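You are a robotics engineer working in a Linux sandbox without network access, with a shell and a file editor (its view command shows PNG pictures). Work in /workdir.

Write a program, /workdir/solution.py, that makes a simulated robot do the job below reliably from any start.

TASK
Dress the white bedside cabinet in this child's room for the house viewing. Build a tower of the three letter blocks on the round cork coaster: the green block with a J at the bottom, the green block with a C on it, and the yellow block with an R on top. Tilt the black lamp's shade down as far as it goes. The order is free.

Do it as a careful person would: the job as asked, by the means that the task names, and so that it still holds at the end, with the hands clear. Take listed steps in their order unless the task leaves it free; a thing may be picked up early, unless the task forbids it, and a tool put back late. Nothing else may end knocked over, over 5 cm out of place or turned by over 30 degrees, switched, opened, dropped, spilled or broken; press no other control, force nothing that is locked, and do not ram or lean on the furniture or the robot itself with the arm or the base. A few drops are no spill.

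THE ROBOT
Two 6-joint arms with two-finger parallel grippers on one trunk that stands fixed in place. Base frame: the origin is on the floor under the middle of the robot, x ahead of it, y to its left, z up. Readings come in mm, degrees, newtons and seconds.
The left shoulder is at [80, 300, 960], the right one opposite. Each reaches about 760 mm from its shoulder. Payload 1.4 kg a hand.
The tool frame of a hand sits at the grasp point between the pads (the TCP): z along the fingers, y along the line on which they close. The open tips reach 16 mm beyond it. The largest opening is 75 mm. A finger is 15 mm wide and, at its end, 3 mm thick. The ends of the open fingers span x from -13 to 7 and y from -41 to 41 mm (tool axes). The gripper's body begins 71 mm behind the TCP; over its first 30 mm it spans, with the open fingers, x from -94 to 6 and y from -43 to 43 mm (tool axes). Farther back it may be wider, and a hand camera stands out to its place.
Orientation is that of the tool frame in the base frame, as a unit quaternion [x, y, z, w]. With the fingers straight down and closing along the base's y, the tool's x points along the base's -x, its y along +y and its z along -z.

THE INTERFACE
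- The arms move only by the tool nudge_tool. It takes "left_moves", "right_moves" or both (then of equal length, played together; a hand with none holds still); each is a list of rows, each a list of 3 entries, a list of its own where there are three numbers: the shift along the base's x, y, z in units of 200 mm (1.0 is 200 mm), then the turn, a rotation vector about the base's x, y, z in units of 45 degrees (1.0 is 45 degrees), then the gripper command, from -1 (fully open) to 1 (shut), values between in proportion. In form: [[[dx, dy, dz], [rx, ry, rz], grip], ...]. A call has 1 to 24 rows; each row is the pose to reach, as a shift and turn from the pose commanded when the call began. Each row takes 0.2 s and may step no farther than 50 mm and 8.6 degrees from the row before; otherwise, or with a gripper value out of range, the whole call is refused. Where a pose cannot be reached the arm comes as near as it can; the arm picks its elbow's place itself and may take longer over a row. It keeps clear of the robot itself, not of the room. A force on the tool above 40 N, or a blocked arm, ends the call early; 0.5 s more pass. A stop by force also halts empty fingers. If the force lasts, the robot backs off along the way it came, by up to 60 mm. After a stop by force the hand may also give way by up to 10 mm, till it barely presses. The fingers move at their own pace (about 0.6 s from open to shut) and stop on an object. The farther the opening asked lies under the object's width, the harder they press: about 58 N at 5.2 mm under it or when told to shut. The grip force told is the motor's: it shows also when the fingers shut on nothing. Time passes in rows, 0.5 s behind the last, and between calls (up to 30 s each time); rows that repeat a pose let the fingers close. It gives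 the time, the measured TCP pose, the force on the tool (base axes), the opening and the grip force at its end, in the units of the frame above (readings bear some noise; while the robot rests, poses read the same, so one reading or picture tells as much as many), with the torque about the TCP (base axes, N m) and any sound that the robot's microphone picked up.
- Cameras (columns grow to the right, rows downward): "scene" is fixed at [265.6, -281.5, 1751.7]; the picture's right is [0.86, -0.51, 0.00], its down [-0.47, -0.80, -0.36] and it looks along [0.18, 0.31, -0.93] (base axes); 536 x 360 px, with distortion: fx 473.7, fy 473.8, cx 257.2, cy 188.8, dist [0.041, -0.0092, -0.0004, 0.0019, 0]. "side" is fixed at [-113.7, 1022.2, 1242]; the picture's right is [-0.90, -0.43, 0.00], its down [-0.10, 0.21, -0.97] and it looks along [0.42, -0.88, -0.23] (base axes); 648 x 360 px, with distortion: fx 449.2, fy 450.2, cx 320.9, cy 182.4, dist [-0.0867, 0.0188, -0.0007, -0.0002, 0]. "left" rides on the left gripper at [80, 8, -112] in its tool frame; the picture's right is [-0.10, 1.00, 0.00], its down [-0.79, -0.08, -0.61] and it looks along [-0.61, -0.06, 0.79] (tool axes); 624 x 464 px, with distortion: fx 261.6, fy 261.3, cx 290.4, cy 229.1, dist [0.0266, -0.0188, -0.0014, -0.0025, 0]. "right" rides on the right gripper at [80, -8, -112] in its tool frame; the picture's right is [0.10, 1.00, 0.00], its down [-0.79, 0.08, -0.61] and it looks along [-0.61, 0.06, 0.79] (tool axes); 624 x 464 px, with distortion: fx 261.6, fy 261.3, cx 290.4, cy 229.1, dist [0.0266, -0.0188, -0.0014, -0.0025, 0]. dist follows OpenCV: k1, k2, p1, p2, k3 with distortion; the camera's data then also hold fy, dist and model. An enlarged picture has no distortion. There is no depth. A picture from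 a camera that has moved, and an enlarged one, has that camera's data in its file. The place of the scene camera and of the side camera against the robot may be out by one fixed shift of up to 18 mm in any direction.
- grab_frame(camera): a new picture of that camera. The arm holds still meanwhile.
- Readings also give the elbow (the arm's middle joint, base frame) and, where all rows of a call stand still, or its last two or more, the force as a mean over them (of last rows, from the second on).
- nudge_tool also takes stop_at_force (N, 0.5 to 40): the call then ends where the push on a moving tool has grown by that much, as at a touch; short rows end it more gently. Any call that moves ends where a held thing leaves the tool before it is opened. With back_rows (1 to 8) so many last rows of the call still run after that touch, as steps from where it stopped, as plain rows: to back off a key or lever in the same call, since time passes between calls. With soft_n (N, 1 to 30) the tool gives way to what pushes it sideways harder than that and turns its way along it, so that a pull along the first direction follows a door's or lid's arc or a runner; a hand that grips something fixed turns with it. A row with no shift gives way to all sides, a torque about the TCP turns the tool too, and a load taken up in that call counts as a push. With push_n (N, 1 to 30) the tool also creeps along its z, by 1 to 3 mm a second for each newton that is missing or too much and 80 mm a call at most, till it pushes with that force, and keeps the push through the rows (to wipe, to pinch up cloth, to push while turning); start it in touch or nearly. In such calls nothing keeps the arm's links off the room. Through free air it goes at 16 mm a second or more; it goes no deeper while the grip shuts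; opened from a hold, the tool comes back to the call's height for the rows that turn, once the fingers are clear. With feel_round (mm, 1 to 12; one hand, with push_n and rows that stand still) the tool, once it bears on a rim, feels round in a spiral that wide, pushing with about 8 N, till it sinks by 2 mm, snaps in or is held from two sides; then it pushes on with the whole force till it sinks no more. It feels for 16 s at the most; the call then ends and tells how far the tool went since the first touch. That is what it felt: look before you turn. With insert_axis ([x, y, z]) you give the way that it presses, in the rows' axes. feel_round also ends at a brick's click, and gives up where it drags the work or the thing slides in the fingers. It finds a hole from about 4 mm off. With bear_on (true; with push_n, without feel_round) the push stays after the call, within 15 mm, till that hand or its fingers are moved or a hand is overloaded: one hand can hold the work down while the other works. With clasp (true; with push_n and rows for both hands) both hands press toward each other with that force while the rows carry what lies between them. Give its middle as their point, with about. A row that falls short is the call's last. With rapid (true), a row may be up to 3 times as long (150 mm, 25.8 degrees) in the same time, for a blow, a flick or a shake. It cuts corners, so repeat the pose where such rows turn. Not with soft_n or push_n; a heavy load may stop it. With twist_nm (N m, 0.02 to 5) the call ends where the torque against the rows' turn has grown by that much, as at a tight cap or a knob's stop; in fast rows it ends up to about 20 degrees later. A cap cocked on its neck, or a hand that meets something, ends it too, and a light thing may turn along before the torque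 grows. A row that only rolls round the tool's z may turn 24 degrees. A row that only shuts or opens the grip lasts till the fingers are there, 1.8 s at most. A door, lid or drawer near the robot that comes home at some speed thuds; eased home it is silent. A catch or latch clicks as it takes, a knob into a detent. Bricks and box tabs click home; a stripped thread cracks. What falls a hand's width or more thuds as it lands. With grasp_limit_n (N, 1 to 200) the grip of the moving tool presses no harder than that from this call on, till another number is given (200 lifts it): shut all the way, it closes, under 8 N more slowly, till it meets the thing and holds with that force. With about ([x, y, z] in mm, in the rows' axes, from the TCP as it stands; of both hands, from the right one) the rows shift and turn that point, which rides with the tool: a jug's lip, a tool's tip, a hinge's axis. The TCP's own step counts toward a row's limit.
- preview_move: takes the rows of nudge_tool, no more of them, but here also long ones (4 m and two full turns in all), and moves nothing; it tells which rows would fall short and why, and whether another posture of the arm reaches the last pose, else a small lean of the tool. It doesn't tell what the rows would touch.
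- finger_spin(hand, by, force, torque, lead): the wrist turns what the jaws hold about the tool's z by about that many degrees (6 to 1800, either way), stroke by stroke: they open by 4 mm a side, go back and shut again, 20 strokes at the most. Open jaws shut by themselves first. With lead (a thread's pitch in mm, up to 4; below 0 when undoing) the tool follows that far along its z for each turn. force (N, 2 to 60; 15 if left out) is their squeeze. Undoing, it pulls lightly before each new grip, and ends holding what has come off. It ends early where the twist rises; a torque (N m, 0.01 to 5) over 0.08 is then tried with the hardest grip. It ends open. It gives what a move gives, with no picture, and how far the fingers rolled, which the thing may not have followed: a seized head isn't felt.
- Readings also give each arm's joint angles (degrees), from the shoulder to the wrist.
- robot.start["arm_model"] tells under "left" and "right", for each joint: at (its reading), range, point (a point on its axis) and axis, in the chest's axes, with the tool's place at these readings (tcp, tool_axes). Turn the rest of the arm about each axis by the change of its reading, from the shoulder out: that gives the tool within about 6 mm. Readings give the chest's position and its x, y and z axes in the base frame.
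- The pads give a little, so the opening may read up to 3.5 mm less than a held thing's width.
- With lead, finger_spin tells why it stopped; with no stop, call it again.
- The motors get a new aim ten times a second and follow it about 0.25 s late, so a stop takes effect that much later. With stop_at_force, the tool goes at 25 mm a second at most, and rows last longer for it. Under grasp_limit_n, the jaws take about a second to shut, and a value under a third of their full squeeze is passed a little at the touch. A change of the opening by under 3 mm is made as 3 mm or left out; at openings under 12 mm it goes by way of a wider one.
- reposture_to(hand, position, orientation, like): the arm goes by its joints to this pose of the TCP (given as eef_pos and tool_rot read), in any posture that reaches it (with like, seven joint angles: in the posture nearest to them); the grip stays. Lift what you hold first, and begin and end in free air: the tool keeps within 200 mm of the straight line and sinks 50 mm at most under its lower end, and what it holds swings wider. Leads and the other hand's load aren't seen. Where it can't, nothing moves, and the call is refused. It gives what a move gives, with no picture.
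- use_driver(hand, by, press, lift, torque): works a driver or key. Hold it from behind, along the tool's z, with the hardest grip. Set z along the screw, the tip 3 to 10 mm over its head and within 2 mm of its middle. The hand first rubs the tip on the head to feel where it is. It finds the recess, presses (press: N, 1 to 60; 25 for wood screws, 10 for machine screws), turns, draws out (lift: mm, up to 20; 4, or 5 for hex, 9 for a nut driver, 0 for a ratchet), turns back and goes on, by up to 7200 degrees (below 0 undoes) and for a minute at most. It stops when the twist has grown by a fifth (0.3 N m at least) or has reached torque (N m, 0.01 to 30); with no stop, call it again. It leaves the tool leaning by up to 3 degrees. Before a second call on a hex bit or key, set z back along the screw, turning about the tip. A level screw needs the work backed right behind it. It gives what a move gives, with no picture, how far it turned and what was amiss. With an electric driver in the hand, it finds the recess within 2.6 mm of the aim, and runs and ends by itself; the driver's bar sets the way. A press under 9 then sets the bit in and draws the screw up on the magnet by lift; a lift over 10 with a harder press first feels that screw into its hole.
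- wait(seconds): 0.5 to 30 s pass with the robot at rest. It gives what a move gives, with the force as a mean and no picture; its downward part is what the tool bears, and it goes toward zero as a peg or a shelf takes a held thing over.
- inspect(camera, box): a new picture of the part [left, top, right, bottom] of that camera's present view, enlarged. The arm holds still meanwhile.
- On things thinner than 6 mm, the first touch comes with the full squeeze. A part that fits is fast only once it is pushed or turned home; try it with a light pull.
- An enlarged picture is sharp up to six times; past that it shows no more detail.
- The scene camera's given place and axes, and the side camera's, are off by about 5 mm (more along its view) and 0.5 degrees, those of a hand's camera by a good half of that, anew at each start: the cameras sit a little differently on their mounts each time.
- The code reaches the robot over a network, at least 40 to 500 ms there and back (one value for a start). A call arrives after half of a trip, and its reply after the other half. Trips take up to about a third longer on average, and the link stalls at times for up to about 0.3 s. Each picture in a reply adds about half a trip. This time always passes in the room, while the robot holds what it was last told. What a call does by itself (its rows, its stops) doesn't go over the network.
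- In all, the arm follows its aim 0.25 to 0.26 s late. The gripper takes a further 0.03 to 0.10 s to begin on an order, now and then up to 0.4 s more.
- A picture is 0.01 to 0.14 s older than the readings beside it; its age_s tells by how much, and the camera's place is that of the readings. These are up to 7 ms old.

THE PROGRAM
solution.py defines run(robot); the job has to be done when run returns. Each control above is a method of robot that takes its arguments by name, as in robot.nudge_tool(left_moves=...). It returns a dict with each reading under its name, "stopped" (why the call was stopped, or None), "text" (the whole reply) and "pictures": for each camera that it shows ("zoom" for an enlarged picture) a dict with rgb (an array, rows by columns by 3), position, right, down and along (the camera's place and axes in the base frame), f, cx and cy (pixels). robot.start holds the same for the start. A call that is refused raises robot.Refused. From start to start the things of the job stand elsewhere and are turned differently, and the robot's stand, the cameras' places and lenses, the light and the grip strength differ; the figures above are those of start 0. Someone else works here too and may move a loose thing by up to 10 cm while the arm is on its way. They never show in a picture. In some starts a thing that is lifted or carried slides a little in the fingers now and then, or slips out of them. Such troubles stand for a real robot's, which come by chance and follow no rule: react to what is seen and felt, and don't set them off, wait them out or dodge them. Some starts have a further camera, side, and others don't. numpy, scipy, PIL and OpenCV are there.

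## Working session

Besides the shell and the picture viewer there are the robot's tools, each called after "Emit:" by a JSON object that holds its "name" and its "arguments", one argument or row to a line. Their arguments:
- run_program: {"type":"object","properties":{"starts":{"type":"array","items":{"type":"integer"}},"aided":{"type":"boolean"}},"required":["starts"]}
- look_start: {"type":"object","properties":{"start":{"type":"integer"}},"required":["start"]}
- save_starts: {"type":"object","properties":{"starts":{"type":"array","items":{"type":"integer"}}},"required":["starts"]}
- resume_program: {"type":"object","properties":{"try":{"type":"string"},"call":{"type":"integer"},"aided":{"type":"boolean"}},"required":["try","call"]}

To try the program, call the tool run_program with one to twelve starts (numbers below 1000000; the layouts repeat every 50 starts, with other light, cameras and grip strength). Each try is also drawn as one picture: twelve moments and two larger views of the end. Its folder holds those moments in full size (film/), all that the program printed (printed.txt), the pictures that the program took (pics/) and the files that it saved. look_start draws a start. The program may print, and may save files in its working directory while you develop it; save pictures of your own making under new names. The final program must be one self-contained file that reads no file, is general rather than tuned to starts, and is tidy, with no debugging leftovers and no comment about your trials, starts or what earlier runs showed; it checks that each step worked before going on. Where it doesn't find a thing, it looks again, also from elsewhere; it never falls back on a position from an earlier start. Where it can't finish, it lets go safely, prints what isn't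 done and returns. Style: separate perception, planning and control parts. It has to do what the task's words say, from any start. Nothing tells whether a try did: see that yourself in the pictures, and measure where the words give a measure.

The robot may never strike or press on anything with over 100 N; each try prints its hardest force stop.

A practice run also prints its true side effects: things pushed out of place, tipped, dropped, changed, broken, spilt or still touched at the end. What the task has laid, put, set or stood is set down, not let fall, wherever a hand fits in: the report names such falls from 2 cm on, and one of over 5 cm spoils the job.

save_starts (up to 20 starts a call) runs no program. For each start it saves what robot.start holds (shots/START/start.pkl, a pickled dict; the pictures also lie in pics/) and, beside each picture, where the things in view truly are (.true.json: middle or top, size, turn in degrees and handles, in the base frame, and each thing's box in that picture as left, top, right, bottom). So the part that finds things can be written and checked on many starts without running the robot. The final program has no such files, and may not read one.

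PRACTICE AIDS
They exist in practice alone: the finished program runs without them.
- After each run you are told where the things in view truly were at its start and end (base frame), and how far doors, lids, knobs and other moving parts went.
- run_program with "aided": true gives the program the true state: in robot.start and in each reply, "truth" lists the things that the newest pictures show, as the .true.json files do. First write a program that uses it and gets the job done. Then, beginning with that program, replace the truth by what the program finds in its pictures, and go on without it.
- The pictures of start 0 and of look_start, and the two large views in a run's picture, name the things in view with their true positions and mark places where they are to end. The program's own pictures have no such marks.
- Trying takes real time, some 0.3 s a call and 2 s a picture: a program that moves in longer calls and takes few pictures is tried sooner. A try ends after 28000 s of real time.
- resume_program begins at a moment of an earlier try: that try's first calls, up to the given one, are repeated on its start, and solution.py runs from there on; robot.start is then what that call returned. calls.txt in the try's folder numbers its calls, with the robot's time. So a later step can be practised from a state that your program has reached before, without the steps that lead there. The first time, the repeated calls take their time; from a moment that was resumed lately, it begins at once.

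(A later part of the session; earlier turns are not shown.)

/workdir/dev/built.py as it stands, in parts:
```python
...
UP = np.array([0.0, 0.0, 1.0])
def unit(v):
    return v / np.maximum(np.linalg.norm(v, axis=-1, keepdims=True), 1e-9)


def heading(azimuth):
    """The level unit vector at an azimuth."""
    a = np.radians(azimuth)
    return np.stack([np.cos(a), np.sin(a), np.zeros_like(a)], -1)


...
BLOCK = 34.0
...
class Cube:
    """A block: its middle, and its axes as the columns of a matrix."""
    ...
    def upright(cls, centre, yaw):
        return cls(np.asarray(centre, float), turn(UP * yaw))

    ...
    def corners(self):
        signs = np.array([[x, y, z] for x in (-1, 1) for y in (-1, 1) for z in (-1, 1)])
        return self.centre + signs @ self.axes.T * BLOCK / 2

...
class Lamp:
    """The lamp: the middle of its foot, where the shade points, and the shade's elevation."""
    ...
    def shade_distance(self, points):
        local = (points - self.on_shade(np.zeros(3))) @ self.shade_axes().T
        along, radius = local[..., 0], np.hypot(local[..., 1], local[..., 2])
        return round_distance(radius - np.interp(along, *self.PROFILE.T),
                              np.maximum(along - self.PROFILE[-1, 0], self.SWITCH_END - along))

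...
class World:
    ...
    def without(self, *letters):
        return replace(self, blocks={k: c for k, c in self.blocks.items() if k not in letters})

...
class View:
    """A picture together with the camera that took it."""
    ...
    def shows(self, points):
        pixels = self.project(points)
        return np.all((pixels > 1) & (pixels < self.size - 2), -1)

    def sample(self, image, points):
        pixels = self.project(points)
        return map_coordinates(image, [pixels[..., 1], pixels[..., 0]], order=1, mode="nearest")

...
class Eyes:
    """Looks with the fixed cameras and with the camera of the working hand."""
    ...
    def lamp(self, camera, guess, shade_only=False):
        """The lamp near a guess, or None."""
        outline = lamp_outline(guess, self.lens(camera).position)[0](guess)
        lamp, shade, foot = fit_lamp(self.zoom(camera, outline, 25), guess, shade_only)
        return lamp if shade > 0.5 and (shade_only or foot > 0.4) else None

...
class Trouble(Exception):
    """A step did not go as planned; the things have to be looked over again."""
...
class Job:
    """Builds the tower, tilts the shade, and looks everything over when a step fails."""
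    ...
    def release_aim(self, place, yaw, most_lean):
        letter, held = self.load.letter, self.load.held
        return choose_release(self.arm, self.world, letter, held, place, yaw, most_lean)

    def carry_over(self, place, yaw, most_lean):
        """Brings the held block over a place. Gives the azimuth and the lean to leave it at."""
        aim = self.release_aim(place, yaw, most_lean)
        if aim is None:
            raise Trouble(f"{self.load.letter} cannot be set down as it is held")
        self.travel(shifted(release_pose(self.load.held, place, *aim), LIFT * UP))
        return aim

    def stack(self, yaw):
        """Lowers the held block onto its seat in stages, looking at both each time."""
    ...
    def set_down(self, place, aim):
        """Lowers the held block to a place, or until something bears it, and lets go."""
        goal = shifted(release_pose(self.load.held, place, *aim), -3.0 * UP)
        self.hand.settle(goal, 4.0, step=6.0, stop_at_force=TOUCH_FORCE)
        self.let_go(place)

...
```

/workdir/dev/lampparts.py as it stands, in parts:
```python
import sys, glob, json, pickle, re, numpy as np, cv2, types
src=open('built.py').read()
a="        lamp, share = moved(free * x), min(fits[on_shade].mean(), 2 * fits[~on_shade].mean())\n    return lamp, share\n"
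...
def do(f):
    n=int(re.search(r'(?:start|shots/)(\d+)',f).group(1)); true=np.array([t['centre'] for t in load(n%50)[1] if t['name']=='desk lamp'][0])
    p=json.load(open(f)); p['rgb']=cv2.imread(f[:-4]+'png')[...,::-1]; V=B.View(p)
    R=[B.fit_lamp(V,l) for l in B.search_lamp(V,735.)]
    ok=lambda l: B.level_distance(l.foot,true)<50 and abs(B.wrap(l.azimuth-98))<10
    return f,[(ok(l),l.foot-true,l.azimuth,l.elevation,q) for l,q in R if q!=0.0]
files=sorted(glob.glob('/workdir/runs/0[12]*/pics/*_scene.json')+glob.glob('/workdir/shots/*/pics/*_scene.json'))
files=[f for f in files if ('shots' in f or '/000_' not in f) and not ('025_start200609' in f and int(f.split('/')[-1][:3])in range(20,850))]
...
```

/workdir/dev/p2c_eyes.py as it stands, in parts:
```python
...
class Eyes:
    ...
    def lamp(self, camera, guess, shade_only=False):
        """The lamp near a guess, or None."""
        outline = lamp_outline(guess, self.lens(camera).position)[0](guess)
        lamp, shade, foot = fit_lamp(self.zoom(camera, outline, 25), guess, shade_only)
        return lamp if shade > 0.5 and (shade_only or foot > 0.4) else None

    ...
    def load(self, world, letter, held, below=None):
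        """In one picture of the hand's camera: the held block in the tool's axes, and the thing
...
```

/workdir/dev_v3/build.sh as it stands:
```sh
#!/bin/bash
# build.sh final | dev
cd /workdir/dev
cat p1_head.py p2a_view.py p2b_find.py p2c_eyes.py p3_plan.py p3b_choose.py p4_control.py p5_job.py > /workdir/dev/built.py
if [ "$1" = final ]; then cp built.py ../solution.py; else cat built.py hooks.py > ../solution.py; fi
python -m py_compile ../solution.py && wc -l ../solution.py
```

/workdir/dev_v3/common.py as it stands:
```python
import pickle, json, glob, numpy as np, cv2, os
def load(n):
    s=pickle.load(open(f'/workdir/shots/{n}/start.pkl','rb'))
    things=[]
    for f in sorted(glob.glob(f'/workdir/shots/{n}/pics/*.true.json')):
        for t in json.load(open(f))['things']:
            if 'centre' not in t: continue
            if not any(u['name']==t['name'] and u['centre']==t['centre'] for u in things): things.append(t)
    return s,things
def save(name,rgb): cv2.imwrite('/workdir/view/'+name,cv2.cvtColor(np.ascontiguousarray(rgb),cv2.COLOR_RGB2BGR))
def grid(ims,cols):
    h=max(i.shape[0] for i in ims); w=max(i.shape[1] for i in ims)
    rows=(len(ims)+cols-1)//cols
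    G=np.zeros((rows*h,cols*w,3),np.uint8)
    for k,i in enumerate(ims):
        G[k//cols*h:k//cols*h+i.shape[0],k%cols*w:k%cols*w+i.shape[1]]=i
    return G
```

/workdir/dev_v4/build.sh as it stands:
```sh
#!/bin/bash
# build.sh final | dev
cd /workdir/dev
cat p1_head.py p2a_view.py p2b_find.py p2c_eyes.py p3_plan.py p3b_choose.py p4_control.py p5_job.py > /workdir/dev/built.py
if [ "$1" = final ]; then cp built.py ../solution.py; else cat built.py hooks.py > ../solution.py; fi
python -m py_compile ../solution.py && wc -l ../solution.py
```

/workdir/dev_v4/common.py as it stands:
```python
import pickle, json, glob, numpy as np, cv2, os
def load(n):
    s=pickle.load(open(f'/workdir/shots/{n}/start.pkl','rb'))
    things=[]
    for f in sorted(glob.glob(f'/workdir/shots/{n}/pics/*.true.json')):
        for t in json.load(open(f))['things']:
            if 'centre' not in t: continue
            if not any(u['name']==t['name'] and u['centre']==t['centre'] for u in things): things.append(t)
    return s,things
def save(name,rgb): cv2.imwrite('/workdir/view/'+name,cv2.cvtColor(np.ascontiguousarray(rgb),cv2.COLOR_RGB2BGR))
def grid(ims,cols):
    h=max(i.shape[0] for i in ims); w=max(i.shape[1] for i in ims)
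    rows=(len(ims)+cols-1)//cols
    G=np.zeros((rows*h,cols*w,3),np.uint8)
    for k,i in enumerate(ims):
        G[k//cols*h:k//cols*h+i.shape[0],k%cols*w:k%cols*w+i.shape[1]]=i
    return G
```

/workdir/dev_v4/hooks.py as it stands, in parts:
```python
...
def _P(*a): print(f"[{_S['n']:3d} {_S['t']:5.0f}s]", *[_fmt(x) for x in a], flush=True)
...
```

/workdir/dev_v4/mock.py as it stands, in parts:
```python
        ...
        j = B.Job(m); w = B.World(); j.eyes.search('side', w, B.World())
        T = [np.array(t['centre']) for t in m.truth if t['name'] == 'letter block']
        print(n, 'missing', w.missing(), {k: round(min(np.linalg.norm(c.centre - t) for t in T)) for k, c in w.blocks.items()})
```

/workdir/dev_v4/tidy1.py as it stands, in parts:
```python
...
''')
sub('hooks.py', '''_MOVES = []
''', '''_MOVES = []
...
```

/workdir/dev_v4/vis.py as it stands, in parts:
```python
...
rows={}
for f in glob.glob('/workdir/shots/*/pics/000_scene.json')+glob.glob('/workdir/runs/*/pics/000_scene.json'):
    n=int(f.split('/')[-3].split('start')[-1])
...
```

```bash
cd /workdir/dev; python - <<'EOF'
def sub(f,a,b):
    s=open(f).read(); assert s.count(a)==1,(f,a,s.count(a)); open(f,'w').write(s.replace(a,b))
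sub('p2c_eyes.py',"lamp if shade > 0.5 and (shade_only or foot > 0.4) else None","lamp if min(shade, foot) > 0.5 else None")
EOF
./build.sh dev; cat > extremes.py <<'EOF'
import glob,json,numpy as np,built as B,cv2,os
from common import load
np.set_printoptions(precision=2,suppress=True)
ran={int(d.split('start')[-1]) for d in glob.glob('/workdir/runs/0*_start*') if int(d.split('/')[-1][:3])>=17}
rows={}
for f in glob.glob('/workdir/shots/*/pics/000_scene.json')+glob.glob('/workdir/runs/*/pics/000_scene.json'):
    n=int(f.split('/')[-3].split('start')[-1])
    if n in rows: continue
    p=json.load(open(f)); p['rgb']=cv2.imread(f[:-4]+'png')[...,::-1]; v=B.View(p)
    T=load(n%50)[1]
    L=B.Lamp(np.array([*[t for t in T if t['name']=='desk lamp'][0]['centre'][:2],720.]),98,5)
    def vis(P):
        s=B.unit(v.position-P)[:,None]*np.arange(60.,450,8)[:,None]
        return (v.shows(P)&(L.shade_distance(P[:,None]+s)>0).all(1)).mean()
    bl=[vis(B.Cube.upright(t['centre'],t['yaw']).corners()) for t in T if t['name']=='letter block']
    c=np.array([t for t in T if t['name']=='coaster'][0]['centre'])
    co=vis(c+50*B.heading(np.arange(0.,360,10)))
    P=np.array([L.foot+[x,y,0] for x in range(-120,0,20) for y in range(100,330,20)])
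    col=np.median(np.stack([v.sample(v.rgb[...,k],P) for k in range(3)],1),0)
    lp=json.load(open(f.replace('scene','left'))); li=cv2.imread(f.replace('scene.json','left.png')).astype(float)
    g=li.mean(2); noise=np.median(np.abs(cv2.Laplacian(g,cv2.CV_64F)))
    rows[n]=dict(block=min(bl),coaster=co,bright=col.mean(),rb=col[0]/col[2],gr=col[1]/col[0],lb=np.percentile(g,80),noise=noise,lrb=li[...,2].mean()/li[...,0].mean(),lgr=li[...,1].mean()/li[...,2].mean(),camx=v.position[0])
for k in rows[0]:
    o=sorted(rows,key=lambda n:rows[n][k])
    fmt=lambda ns:' '.join(f"{n}{'*' if n in ran else ''}:{rows[n][k]:.2f}" for n in ns)
    print(k,'LOW',fmt(o[:7]),'| HIGH',fmt(o[-5:]) if k not in('block','coaster') else '')
EOF
python extremes.py
```

```text
1861 ../solution.py
block LOW 25:0.75 378:0.75 29:0.75 1216*:0.75 23:0.88 3:1.00 308:1.00 | HIGH 
coaster LOW 334:0.53 383:0.53 38:0.53 200609*:0.56 220814*:0.58 51207*:0.58 318:0.64 | HIGH 
bright LOW 200609*:64.29 40:115.28 25:116.89 49*:121.46 24:123.72 339:124.41 396:139.89 | HIGH 392:190.88 30:193.06 0:194.65 1:194.97 53*:208.12
rb LOW 40141*:0.93 312:0.96 34533*:0.97 390:0.99 111834*:0.99 23448*:1.00 57*:1.01 | HIGH 358:1.28 77*:1.30 36:1.34 49*:1.64 25:1.73
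gr LOW 25:0.81 36:0.83 77*:0.85 358:0.85 304:0.85 322:0.85 334:0.86 | HIGH 23448*:0.99 34533*:0.99 312:1.01 40141*:1.03 200609*:1.04
lb LOW 380:106.67 372:111.00 27:113.33 373:114.33 301:115.33 368:118.33 371:118.67 | HIGH 385:163.33 1216*:163.33 210711*:163.67 37:166.33 369:205.67
noise LOW 28:1.67 360:1.67 31:1.67 40:1.67 350:1.67 305:1.67 368:1.67 | HIGH 301:5.33 180404*:5.33 383:5.33 302:5.33 9908*:5.33
lrb LOW 371:0.96 121939*:1.03 337:1.04 392:1.04 315:1.04 386:1.05 382:1.05 | HIGH 362:1.30 230915*:1.30 322:1.32 77*:1.33 170303*:1.42
lgr LOW 170303*:0.81 77*:0.84 322:0.85 230915*:0.85 300:0.86 362:0.86 40:0.86 | HIGH 386:0.98 382:0.98 392:0.98 121939*:0.99 371:1.02
camx LOW 387:-12.80 27:21.50 398:42.50 336:59.90 344:72.40 17:72.80 304:74.60 | HIGH 48:601.50 393:609.00 200609*:633.80 378:636.80 370:665.30
```

Emit:
{"name": "run_program", "arguments": {
  "starts": [200609,378,370,387,369,371,380,334,383,358,322,393],
  "aided": true
}}

```text
start 200609: the program ran to its end; ended at 198 s after 149 calls; force stops 0; side effects: none; picture: runs/032_start200609/film.png
truly, at the start (base frame, mm): letter block middle [451.0, 222.0, 737.0], turned 148.0 degrees; coaster top [586.0, 61.0, 726.0], turned -29.0 degrees; letter block middle [620.0, 189.0, 737.0], turned 28.0 degrees; letter block middle [447.0, 42.0, 737.0], turned 106.0 degrees; lamp shade middle [597.0, -100.0, 1045.0], turned to 33.0 degrees (shut -30.0, open 35.0); desk lamp middle [610.0, -195.0, 871.0], turned -82.0 degrees; lamp switch middle [609.0, -191.0, 1037.0], turned to 90.0 degrees (shut 0.0, open 90.0); coaster middle [586.0, 61.0, 723.0], turned -29.0 degrees
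truly, at the end (base frame, mm): letter block middle [587.0, 59.0, 743.0], turned 155.0 degrees; coaster top [586.0, 61.0, 726.0], turned -29.0 degrees; letter block middle [587.0, 58.0, 777.0], turned -25.0 degrees; letter block middle [587.0, 59.0, 811.0], turned 155.0 degrees; lamp shade middle [597.0, -102.0, 984.0], turned to -30.0 degrees (shut -30.0, open 35.0); desk lamp middle [610.0, -195.0, 871.0], turned -82.0 degrees; coaster middle [586.0, 61.0, 723.0], turned -29.0 degrees; lamp switch middle [604.0, -151.0, 1063.0], turned to 90.0 degrees (shut 0.0, open 90.0)
truly, parts that move: lamp shade turns from -30 (shut) to 35 (open) degrees: 33 at the start, -30 to 33 on the way, -30 at the end; lamp switch turns from 0 (shut) to 90 (open) degrees: 90 at the start, 90 to 90 on the way, 90 at the end; cabinet left door turns from 0 (shut) to 105 (open) degrees: 0 at the start, 0 to 0 on the way, 0 at the end; tide pools book cover turns from 0 (shut) to 180 (open) degrees: -0 at the start, -0 to -0 on the way, -0 at the end; cabinet right door turns from 0 (shut) to 105 (open) degrees: 0 at the start, 0 to 0 on the way, 0 at the end
The tower stands and the shade is down.

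start 378: the program ran to its end; ended at 210 s after 138 calls; force stops 0; side effects: none; picture: runs/032_start378/film.png
truly, at the start (base frame, mm): letter block middle [448.0, 114.0, 737.0], turned 37.0 degrees; coaster top [633.0, 0.0, 726.0], turned 179.0 degrees; letter block middle [672.0, 148.0, 737.0], turned -19.0 degrees; letter block middle [484.0, -123.0, 737.0], turned 127.0 degrees; lamp shade middle [597.0, -150.0, 1045.0], turned to 33.0 degrees (shut -30.0, open 35.0); desk lamp middle [610.0, -245.0, 871.0], turned -82.0 degrees; lamp switch middle [609.0, -241.0, 1037.0], turned to 90.0 degrees (shut 0.0, open 90.0); coaster middle [633.0, 0.0, 723.0], turned 179.0 degrees
truly, at the end (base frame, mm): letter block middle [632.0, -1.0, 743.0], turned 59.0 degrees; coaster top [633.0, 0.0, 726.0], turned 179.0 degrees; letter block middle [633.0, -2.0, 777.0], turned -31.0 degrees; letter block middle [634.0, -1.0, 811.0], turned 149.0 degrees; lamp shade middle [597.0, -152.0, 984.0], turned to -30.0 degrees (shut -30.0, open 35.0); lamp switch middle [604.0, -201.0, 1063.0], turned to 90.0 degrees (shut 0.0, open 90.0); desk lamp middle [610.0, -245.0, 871.0], turned -82.0 degrees
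truly, parts that move: lamp shade turns from -30 (shut) to 35 (open) degrees: 33 at the start, -30 to 33 on the way, -30 at the end; lamp switch turns from 0 (shut) to 90 (open) degrees: 90 at the start, 90 to 90 on the way, 90 at the end; cabinet left door turns from 0 (shut) to 105 (open) degrees: 0 at the start, 0 to 0 on the way, 0 at the end; tide pools book cover turns from 0 (shut) to 180 (open) degrees: -0 at the start, -0 to -0 on the way, -0 at the end; cabinet right door turns from 0 (shut) to 105 (open) degrees: 0 at the start, 0 to 0 on the way, 0 at the end
The tower stands and the shade is down.

start 370: the program ran to its end; ended at 180 s after 153 calls; force stops 0; side effects: none; picture: runs/032_start370/film.png
truly, at the start (base frame, mm): letter block middle [545.0, 192.0, 737.0], turned -37.0 degrees; coaster top [599.0, -3.0, 726.0], turned 137.0 degrees; letter block middle [621.0, 156.0, 737.0], turned 91.0 degrees; letter block middle [449.0, -69.0, 737.0], turned -25.0 degrees; lamp shade middle [597.0, -100.0, 1045.0], turned to 33.0 degrees (shut -30.0, open 35.0); desk lamp middle [610.0, -195.0, 871.0], turned -82.0 degrees; lamp switch middle [609.0, -191.0, 1037.0], turned to 90.0 degrees (shut 0.0, open 90.0); coaster middle [599.0, -3.0, 723.0], turned 137.0 degrees
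truly, at the end (base frame, mm): letter block middle [601.0, -5.0, 743.0], turned -45.0 degrees; coaster top [599.0, -3.0, 726.0], turned 136.0 degrees; letter block middle [603.0, -6.0, 777.0], turned 45.0 degrees; letter block middle [605.0, -6.0, 811.0], turned -45.0 degrees; lamp shade middle [597.0, -102.0, 984.0], turned to -30.0 degrees (shut -30.0, open 35.0); desk lamp middle [610.0, -195.0, 871.0], turned -82.0 degrees; lamp switch middle [604.0, -151.0, 1063.0], turned to 90.0 degrees (shut 0.0, open 90.0); coaster middle [599.0, -3.0, 723.0], turned 136.0 degrees
truly, parts that move: lamp shade turns from -30 (shut) to 35 (open) degrees: 33 at the start, -30 to 33 on the way, -30 at the end; lamp switch turns from 0 (shut) to 90 (open) degrees: 90 at the start, 90 to 90 on the way, 90 at the end; cabinet left door turns from 0 (shut) to 105 (open) degrees: 0 at the start, 0 to 0 on the way, 0 at the end; cabinet right door turns from 0 (shut) to 105 (open) degrees: 0 at the start, 0 to 0 on the way, 0 at the end
The tower stands and the shade is down.

start 387: the program ran to its end; ended at 178 s after 144 calls; force stops 0; side effects: none; picture: runs/032_start387/film.png
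truly, at the start (base frame, mm): letter block middle [455.0, 205.0, 737.0], turned 65.0 degrees; coaster top [606.0, 84.0, 726.0], turned 42.0 degrees; letter block middle [626.0, 245.0, 737.0], turned 78.0 degrees; letter block middle [422.0, -48.0, 737.0], turned -138.0 degrees; lamp shade middle [547.0, -50.0, 1045.0], turned to 33.0 degrees (shut -30.0, open 35.0); desk lamp middle [560.0, -145.0, 871.0], turned -82.0 degrees; coaster middle [606.0, 84.0, 723.0], turned 42.0 degrees
truly, at the end (base frame, mm): letter block middle [605.0, 84.0, 743.0], turned 65.0 degrees; coaster top [606.0, 84.0, 726.0], turned 42.0 degrees; letter block middle [604.0, 83.0, 777.0], turned 64.0 degrees; letter block middle [604.0, 84.0, 811.0], turned -115.0 degrees; lamp shade middle [549.0, -52.0, 984.0], turned to -30.0 degrees (shut -30.0, open 35.0); coaster middle [606.0, 84.0, 723.0], turned 42.0 degrees; desk lamp middle [561.0, -145.0, 871.0], turned -83.0 degrees; lamp switch middle [556.0, -102.0, 1063.0], turned to 90.0 degrees (shut 0.0, open 90.0)
truly, parts that move: lamp shade turns from -30 (shut) to 35 (open) degrees: 33 at the start, -30 to 33 on the way, -30 at the end; lamp switch turns from 0 (shut) to 90 (open) degrees: 90 at the start, 90 to 90 on the way, 90 at the end; cabinet left door turns from 0 (shut) to 105 (open) degrees: 0 at the start, 0 to 0 on the way, 0 at the end; tide pools book cover turns from 0 (shut) to 180 (open) degrees: -0 at the start, -0 to -0 on the way, -0 at the end; cabinet right door turns from 0 (shut) to 105 (open) degrees: 0 at the start, 0 to 0 on the way, 0 at the end
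The tower stands and the shade is down.

start 369: the program ran to its end; ended at 190 s after 134 calls; force stops 0; side effects: none; picture: runs/032_start369/film.png
truly, at the start (base frame, mm): letter block middle [499.0, 172.0, 737.0], turned 142.0 degrees; coaster top [561.0, -5.0, 726.0], turned 128.0 degrees; letter block middle [663.0, 46.0, 737.0], turned 86.0 degrees; letter block middle [420.0, -140.0, 737.0], turned 110.0 degrees; lamp shade middle [547.0, -150.0, 1045.0], turned to 33.0 degrees (shut -30.0, open 35.0); desk lamp middle [560.0, -245.0, 871.0], turned -82.0 degrees; lamp switch middle [559.0, -241.0, 1037.0], turned to 90.0 degrees (shut 0.0, open 90.0); coaster middle [561.0, -5.0, 723.0], turned 128.0 degrees
truly, at the end (base frame, mm): letter block middle [562.0, -7.0, 743.0], turned 150.0 degrees; coaster top [561.0, -5.0, 726.0], turned 128.0 degrees; letter block middle [561.0, -8.0, 777.0], turned 60.0 degrees; letter block middle [563.0, -7.0, 811.0], turned 150.0 degrees; lamp shade middle [553.0, -152.0, 984.0], turned to -30.0 degrees (shut -30.0, open 35.0); lamp switch middle [558.0, -201.0, 1063.0], turned to 90.0 degrees (shut 0.0, open 90.0); desk lamp middle [563.0, -245.0, 871.0], turned -84.0 degrees; coaster middle [561.0, -5.0, 723.0], turned 128.0 degrees
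truly, parts that move: lamp shade turns from -30 (shut) to 35 (open) degrees: 33 at the start, -30 to 33 on the way, -30 at the end; lamp switch turns from 0 (shut) to 90 (open) degrees: 90 at the start, 90 to 90 on the way, 90 at the end; cabinet left door turns from 0 (shut) to 105 (open) degrees: 0 at the start, 0 to 0 on the way, 0 at the end; cabinet right door turns from 0 (shut) to 105 (open) degrees: 0 at the start, 0 to 0 on the way, 0 at the end
The tower stands and the shade is down.

start 371: the program ran to its end; ended at 191 s after 145 calls; force stops 0; side effects: none; picture: runs/032_start371/film.png
truly, at the start (base frame, mm): letter block middle [495.0, 189.0, 737.0], turned -50.0 degrees; coaster top [530.0, 22.0, 726.0], turned -175.0 degrees; letter block middle [662.0, 141.0, 737.0], turned -172.0 degrees; letter block middle [390.0, -12.0, 737.0], turned 153.0 degrees; lamp shade middle [547.0, -100.0, 1045.0], turned to 33.0 degrees (shut -30.0, open 35.0); desk lamp middle [560.0, -195.0, 871.0], turned -82.0 degrees; lamp switch middle [559.0, -191.0, 1037.0], turned to 90.0 degrees (shut 0.0, open 90.0); coaster middle [530.0, 22.0, 723.0], turned -175.0 degrees
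truly, at the end (base frame, mm): letter block middle [532.0, 20.0, 743.0], turned -44.0 degrees; coaster top [530.0, 22.0, 726.0], turned -175.0 degrees; letter block middle [532.0, 19.0, 777.0], turned 136.0 degrees; letter block middle [533.0, 18.0, 811.0], turned 137.0 degrees; lamp shade middle [548.0, -102.0, 984.0], turned to -30.0 degrees (shut -30.0, open 35.0); desk lamp middle [561.0, -195.0, 871.0], turned -82.0 degrees; lamp switch middle [555.0, -151.0, 1063.0], turned to 90.0 degrees (shut 0.0, open 90.0); coaster middle [530.0, 22.0, 723.0], turned -175.0 degrees
truly, parts that move: lamp shade turns from -30 (shut) to 35 (open) degrees: 33 at the start, -30 to 33 on the way, -30 at the end; lamp switch turns from 0 (shut) to 90 (open) degrees: 90 at the start, 90 to 90 on the way, 90 at the end; cabinet left door turns from 0 (shut) to 105 (open) degrees: 0 at the start, 0 to 0 on the way, 0 at the end; cabinet right door turns from 0 (shut) to 105 (open) degrees: 0 at the start, 0 to 0 on the way, 0 at the end
Looking again: C is not where it was.
The tower stands and the shade is down.

start 380: the program ran to its end; ended at 239 s after 152 calls; force stops 0; side effects: none; picture: runs/032_start380/film.png
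truly, at the start (base frame, mm): letter block middle [527.0, 107.0, 737.0], turned 120.0 degrees; coaster top [538.0, 0.0, 726.0], turned -83.0 degrees; letter block middle [672.0, 97.0, 737.0], turned -24.0 degrees; letter block middle [484.0, -122.0, 737.0], turned 155.0 degrees; lamp shade middle [547.0, -150.0, 1045.0], turned to 33.0 degrees (shut -30.0, open 35.0); desk lamp middle [560.0, -245.0, 871.0], turned -82.0 degrees; lamp switch middle [559.0, -241.0, 1037.0], turned to 90.0 degrees (shut 0.0, open 90.0); coaster middle [538.0, 0.0, 723.0], turned -83.0 degrees
truly, at the end (base frame, mm): letter block middle [537.0, -2.0, 743.0], turned 146.0 degrees; coaster top [538.0, 0.0, 726.0], turned -83.0 degrees; letter block middle [537.0, -1.0, 777.0], turned -34.0 degrees; letter block middle [538.0, 0.0, 811.0], turned 147.0 degrees; lamp shade middle [550.0, -153.0, 984.0], turned to -30.0 degrees (shut -30.0, open 35.0); lamp switch middle [556.0, -202.0, 1063.0], turned to 90.0 degrees (shut 0.0, open 90.0); desk lamp middle [562.0, -245.0, 871.0], turned -83.0 degrees; coaster middle [538.0, 0.0, 723.0], turned -83.0 degrees
truly, parts that move: lamp shade turns from -30 (shut) to 35 (open) degrees: 33 at the start, -30 to 33 on the way, -30 at the end; lamp switch turns from 0 (shut) to 90 (open) degrees: 90 at the start, 90 to 90 on the way, 90 at the end; cabinet left door turns from 0 (shut) to 105 (open) degrees: 0 at the start, 0 to 0 on the way, 0 at the end; tide pools book cover turns from 0 (shut) to 180 (open) degrees: -0 at the start, -0 to -0 on the way, -0 at the end; cabinet right door turns from 0 (shut) to 105 (open) degrees: 0 at the start, 0 to 0 on the way, 0 at the end
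The tower stands and the shade is down.

start 334: the program ran to its end; ended at 182 s after 157 calls; force stops 0; side effects: none; picture: runs/032_start334/film.png
truly, at the start (base frame, mm): letter block middle [572.0, 118.0, 737.0], turned 146.0 degrees; coaster top [518.0, -62.0, 726.0], turned 124.0 degrees; letter block middle [666.0, 63.0, 737.0], turned 19.0 degrees; letter block middle [439.0, -169.0, 737.0], turned -21.0 degrees; lamp shade middle [547.0, -150.0, 1045.0], turned to 33.0 degrees (shut -30.0, open 35.0); desk lamp middle [560.0, -245.0, 871.0], turned -82.0 degrees; lamp switch middle [559.0, -241.0, 1037.0], turned to 90.0 degrees (shut 0.0, open 90.0); coaster middle [518.0, -62.0, 723.0], turned 124.0 degrees
truly, at the end (base frame, mm): letter block middle [520.0, -64.0, 743.0], turned 141.0 degrees; coaster top [518.0, -62.0, 726.0], turned 124.0 degrees; letter block middle [518.0, -64.0, 777.0], turned -39.0 degrees; letter block middle [518.0, -63.0, 811.0], turned -44.0 degrees; lamp shade middle [550.0, -152.0, 984.0], turned to -30.0 degrees (shut -30.0, open 35.0); desk lamp middle [562.0, -245.0, 871.0], turned -83.0 degrees; lamp switch middle [556.0, -201.0, 1063.0], turned to 90.0 degrees (shut 0.0, open 90.0); coaster middle [518.0, -62.0, 723.0], turned 124.0 degrees
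truly, parts that move: lamp shade turns from -30 (shut) to 35 (open) degrees: 33 at the start, -30 to 33 on the way, -30 at the end; lamp switch turns from 0 (shut) to 90 (open) degrees: 90 at the start, 90 to 90 on the way, 90 at the end; cabinet left door turns from 0 (shut) to 105 (open) degrees: 0 at the start, 0 to 0 on the way, 0 at the end; tide pools book cover turns from 0 (shut) to 180 (open) degrees: -0 at the start, -0 to -0 on the way, -0 at the end; cabinet right door turns from 0 (shut) to 105 (open) degrees: 0 at the start, 0 to 0 on the way, 0 at the end
Looking again: J is not where it was.
The tower stands and the shade is down.

start 383: the program ran to its end; ended at 199 s after 150 calls; force stops 0; side effects: none; picture: runs/032_start383/film.png
truly, at the start (base frame, mm): letter block middle [510.0, 191.0, 737.0], turned 134.0 degrees; coaster top [566.0, 70.0, 726.0], turned -136.0 degrees; letter block middle [680.0, 155.0, 737.0], turned -55.0 degrees; letter block middle [405.0, -37.0, 737.0], turned 56.0 degrees; lamp shade middle [547.0, -100.0, 1045.0], turned to 33.0 degrees (shut -30.0, open 35.0); desk lamp middle [560.0, -195.0, 871.0], turned -82.0 degrees; lamp switch middle [559.0, -191.0, 1037.0], turned to 90.0 degrees (shut 0.0, open 90.0); coaster middle [566.0, 70.0, 723.0], turned -136.0 degrees
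truly, at the end (base frame, mm): letter block middle [567.0, 69.0, 743.0], turned 155.0 degrees; coaster top [566.0, 70.0, 726.0], turned -136.0 degrees; letter block middle [566.0, 68.0, 777.0], turned -25.0 degrees; letter block middle [568.0, 66.0, 811.0], turned 66.0 degrees; lamp shade middle [548.0, -102.0, 984.0], turned to -30.0 degrees (shut -30.0, open 35.0); desk lamp middle [560.0, -195.0, 871.0], turned -82.0 degrees; lamp switch middle [554.0, -151.0, 1063.0], turned to 90.0 degrees (shut 0.0, open 90.0); coaster middle [566.0, 70.0, 723.0], turned -136.0 degrees
truly, parts that move: lamp shade turns from -30 (shut) to 35 (open) degrees: 33 at the start, -30 to 33 on the way, -30 at the end; lamp switch turns from 0 (shut) to 90 (open) degrees: 90 at the start, 90 to 90 on the way, 90 at the end; cabinet left door turns from 0 (shut) to 105 (open) degrees: 0 at the start, 0 to 0 on the way, 0 at the end; cabinet right door turns from 0 (shut) to 105 (open) degrees: 0 at the start, 0 to 0 on the way, 0 at the end
The tower stands and the shade is down.

start 358: the program ran to its end; ended at 192 s after 140 calls; force stops 0; side effects: none; picture: runs/032_start358/film.png
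truly, at the start (base frame, mm): letter block middle [478.0, 224.0, 737.0], turned 4.0 degrees; coaster top [500.0, 60.0, 726.0], turned -90.0 degrees; letter block middle [585.0, 81.0, 737.0], turned 163.0 degrees; letter block middle [474.0, -40.0, 737.0], turned -167.0 degrees; lamp shade middle [547.0, -100.0, 1045.0], turned to 33.0 degrees (shut -30.0, open 35.0); desk lamp middle [560.0, -195.0, 871.0], turned -82.0 degrees; lamp switch middle [559.0, -191.0, 1037.0], turned to 90.0 degrees (shut 0.0, open 90.0); coaster middle [500.0, 60.0, 723.0], turned -90.0 degrees
truly, at the end (base frame, mm): letter block middle [498.0, 59.0, 743.0], turned -30.0 degrees; coaster top [500.0, 60.0, 726.0], turned -90.0 degrees; letter block middle [498.0, 58.0, 777.0], turned 149.0 degrees; letter block middle [499.0, 59.0, 811.0], turned 151.0 degrees; lamp shade middle [548.0, -102.0, 984.0], turned to -30.0 degrees (shut -30.0, open 35.0); coaster middle [500.0, 60.0, 723.0], turned -90.0 degrees; desk lamp middle [561.0, -195.0, 871.0], turned -82.0 degrees; lamp switch middle [555.0, -151.0, 1063.0], turned to 90.0 degrees (shut 0.0, open 90.0)
truly, parts that move: lamp shade turns from -30 (shut) to 35 (open) degrees: 33 at the start, -30 to 33 on the way, -30 at the end; lamp switch turns from 0 (shut) to 90 (open) degrees: 90 at the start, 90 to 90 on the way, 90 at the end; cabinet left door turns from 0 (shut) to 105 (open) degrees: 0 at the start, 0 to 0 on the way, 0 at the end; cabinet right door turns from 0 (shut) to 105 (open) degrees: 0 at the start, 0 to 0 on the way, 0 at the end
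The tower stands and the shade is down.

start 322: the program ran to its end; ended at 221 s after 143 calls; force stops 0; side effects: none; picture: runs/032_start322/film.png
truly, at the start (base frame, mm): letter block middle [397.0, 76.0, 737.0], turned -170.0 degrees; coaster top [500.0, 10.0, 726.0], turned -90.0 degrees; letter block middle [519.0, 165.0, 737.0], turned 88.0 degrees; letter block middle [413.0, -5.0, 737.0], turned 90.0 degrees; lamp shade middle [547.0, -150.0, 1045.0], turned to 33.0 degrees (shut -30.0, open 35.0); desk lamp middle [560.0, -245.0, 871.0], turned -82.0 degrees; lamp switch middle [559.0, -241.0, 1037.0], turned to 90.0 degrees (shut 0.0, open 90.0); coaster middle [500.0, 10.0, 723.0], turned -90.0 degrees
truly, at the end (base frame, mm): letter block middle [500.0, 10.0, 743.0], turned 149.0 degrees; coaster top [500.0, 10.0, 726.0], turned -90.0 degrees; letter block middle [498.0, 9.0, 777.0], turned 59.0 degrees; letter block middle [499.0, 9.0, 811.0], turned 59.0 degrees; lamp shade middle [548.0, -152.0, 984.0], turned to -30.0 degrees (shut -30.0, open 35.0); lamp switch middle [554.0, -201.0, 1063.0], turned to 90.0 degrees (shut 0.0, open 90.0); desk lamp middle [560.0, -245.0, 871.0], turned -82.0 degrees; coaster middle [500.0, 10.0, 723.0], turned -90.0 degrees
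truly, parts that move: lamp shade turns from -30 (shut) to 35 (open) degrees: 33 at the start, -30 to 33 on the way, -30 at the end; lamp switch turns from 0 (shut) to 90 (open) degrees: 90 at the start, 90 to 90 on the way, 90 at the end; cabinet left door turns from 0 (shut) to 105 (open) degrees: 0 at the start, 0 to 0 on the way, 0 at the end; cabinet right door turns from 0 (shut) to 105 (open) degrees: 0 at the start, 0 to 0 on the way, 0 at the end
The tower stands and the shade is down.

start 393: the program ran to its end; ended at 175 s after 133 calls; force stops 0; side effects: none; picture: runs/032_start393/film.png
truly, at the start (base frame, mm): letter block middle [421.0, 168.0, 737.0], turned -115.0 degrees; coaster top [545.0, -7.0, 726.0], turned 109.0 degrees; letter block middle [622.0, 121.0, 737.0], turned -154.0 degrees; letter block middle [397.0, -108.0, 737.0], turned 35.0 degrees; lamp shade middle [547.0, -100.0, 1045.0], turned to 33.0 degrees (shut -30.0, open 35.0); desk lamp middle [560.0, -195.0, 871.0], turned -82.0 degrees; lamp switch middle [559.0, -191.0, 1037.0], turned to 90.0 degrees (shut 0.0, open 90.0); coaster middle [545.0, -7.0, 723.0], turned 109.0 degrees
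truly, at the end (base frame, mm): letter block middle [545.0, -7.0, 743.0], turned -140.0 degrees; coaster top [545.0, -7.0, 726.0], turned 109.0 degrees; letter block middle [544.0, -5.0, 777.0], turned 130.0 degrees; letter block middle [545.0, -6.0, 811.0], turned 40.0 degrees; lamp shade middle [548.0, -102.0, 984.0], turned to -30.0 degrees (shut -30.0, open 35.0); desk lamp middle [561.0, -195.0, 871.0], turned -82.0 degrees; lamp switch middle [555.0, -151.0, 1063.0], turned to 90.0 degrees (shut 0.0, open 90.0); coaster middle [545.0, -7.0, 723.0], turned 109.0 degrees
truly, parts that move: lamp shade turns from -30 (shut) to 35 (open) degrees: 33 at the start, -30 to 33 on the way, -30 at the end; lamp switch turns from 0 (shut) to 90 (open) degrees: 90 at the start, 90 to 90 on the way, 90 at the end; cabinet left door turns from 0 (shut) to 105 (open) degrees: 0 at the start, 0 to 0 on the way, 0 at the end; cabinet right door turns from 0 (shut) to 105 (open) degrees: 0 at the start, 0 to 0 on the way, 0 at the end
The tower stands and the shade is down.
```

```bash
cd /workdir/dev; cat > mkharness.py <<'EOF'
import json,sys
modes=json.loads(sys.argv[1])
table={round(json.load(open(f'/workdir/shots/{n}/pics/000_scene.json'))['position'][0],1):m for n,m in modes.items()}
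assert len(table)==len(modes)
H='''

# ---------------- recovery harness (practice only) ----------------
_TABLE = %r
_H = dict(mode=None, used=False)
_init = Job.__init__
def _jinit(j, robot):
    _init(j, robot); x = robot.start['pictures']['scene']['position'][0]
    _H['mode'] = _TABLE[min(_TABLE, key=lambda k: abs(k - x))]; print('MODE', _H['mode'])
Job.__init__ = _jinit
_stack = Job.stack
def _hstack(j, yaw):
    m, letter = _H['mode'], j.load.letter
    if not _H['used'] and m[0] in ('lose', 'coaster') and m[1] == letter:
        _H['used'] = True
        if m[0] == 'coaster':
            j.world.coaster = j.world.coaster + np.array([m[2], m[3], 0.0])
        else:
            load = j.load
            for a in np.arange(m[3], m[3] + 360.0, 30.0):
                place = j.world.coaster + m[2] * heading(a) + UP * (BLOCK / 2 + m[4])
                if j.release_aim(place, yaw + m[5], 4.0) is not None: break
            _P('HARNESS sets', letter, 'at', place)
            j.set_down(place, j.carry_over(place, yaw + m[5], 4.0))
            j.load, j.world = load, j.world.without(letter)
            raise Trouble('harness: block lost')
    return _stack(j, yaw)
Job.stack = _hstack
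_tilt = Job.tilt_shade
def _htilt(j):
    m = _H['mode']
    if not _H['used'] and m[0] == 'lamp':
        _H['used'] = True; j.world.lamp = replace(j.world.lamp, foot=j.world.lamp.foot + np.array([m[1], m[2], 0.0]))
    return _tilt(j)
Job.tilt_shade = _htilt
_search = Eyes.search
def _hsearch(e, cam, w, b):
    had = set(w.blocks), w.coaster is not None
    _search(e, cam, w, b); m = _H['mode']
    if m[0] == 'blind' and cam == 'scene':
        for name in m[1:]:
            if name == 'coaster' and not had[1]: w.coaster = None
            elif name in w.blocks and name not in had[0]: del w.blocks[name]
Eyes.search = _hsearch
''' % table
open('../solution.py','w').write(open('built.py').read()+open('hooks.py').read()+H)
EOF
python mkharness.py '{"300":["lose","J",30,120,0,20],"301":["lose","C",12,90,34,20],"302":["lose","R",46,90,0,0],"303":["lose","C",56,150,0,0],"304":["lose","R",13,0,68,30],"305":["coaster","J",-50,50],"306":["lamp",-30,50],"307":["blind","coaster","R"],"308":["lose","J",54,90,0,0],"309":["blind","J","C"]}' && python -m py_compile ../solution.py
```

```text
(no output)
```

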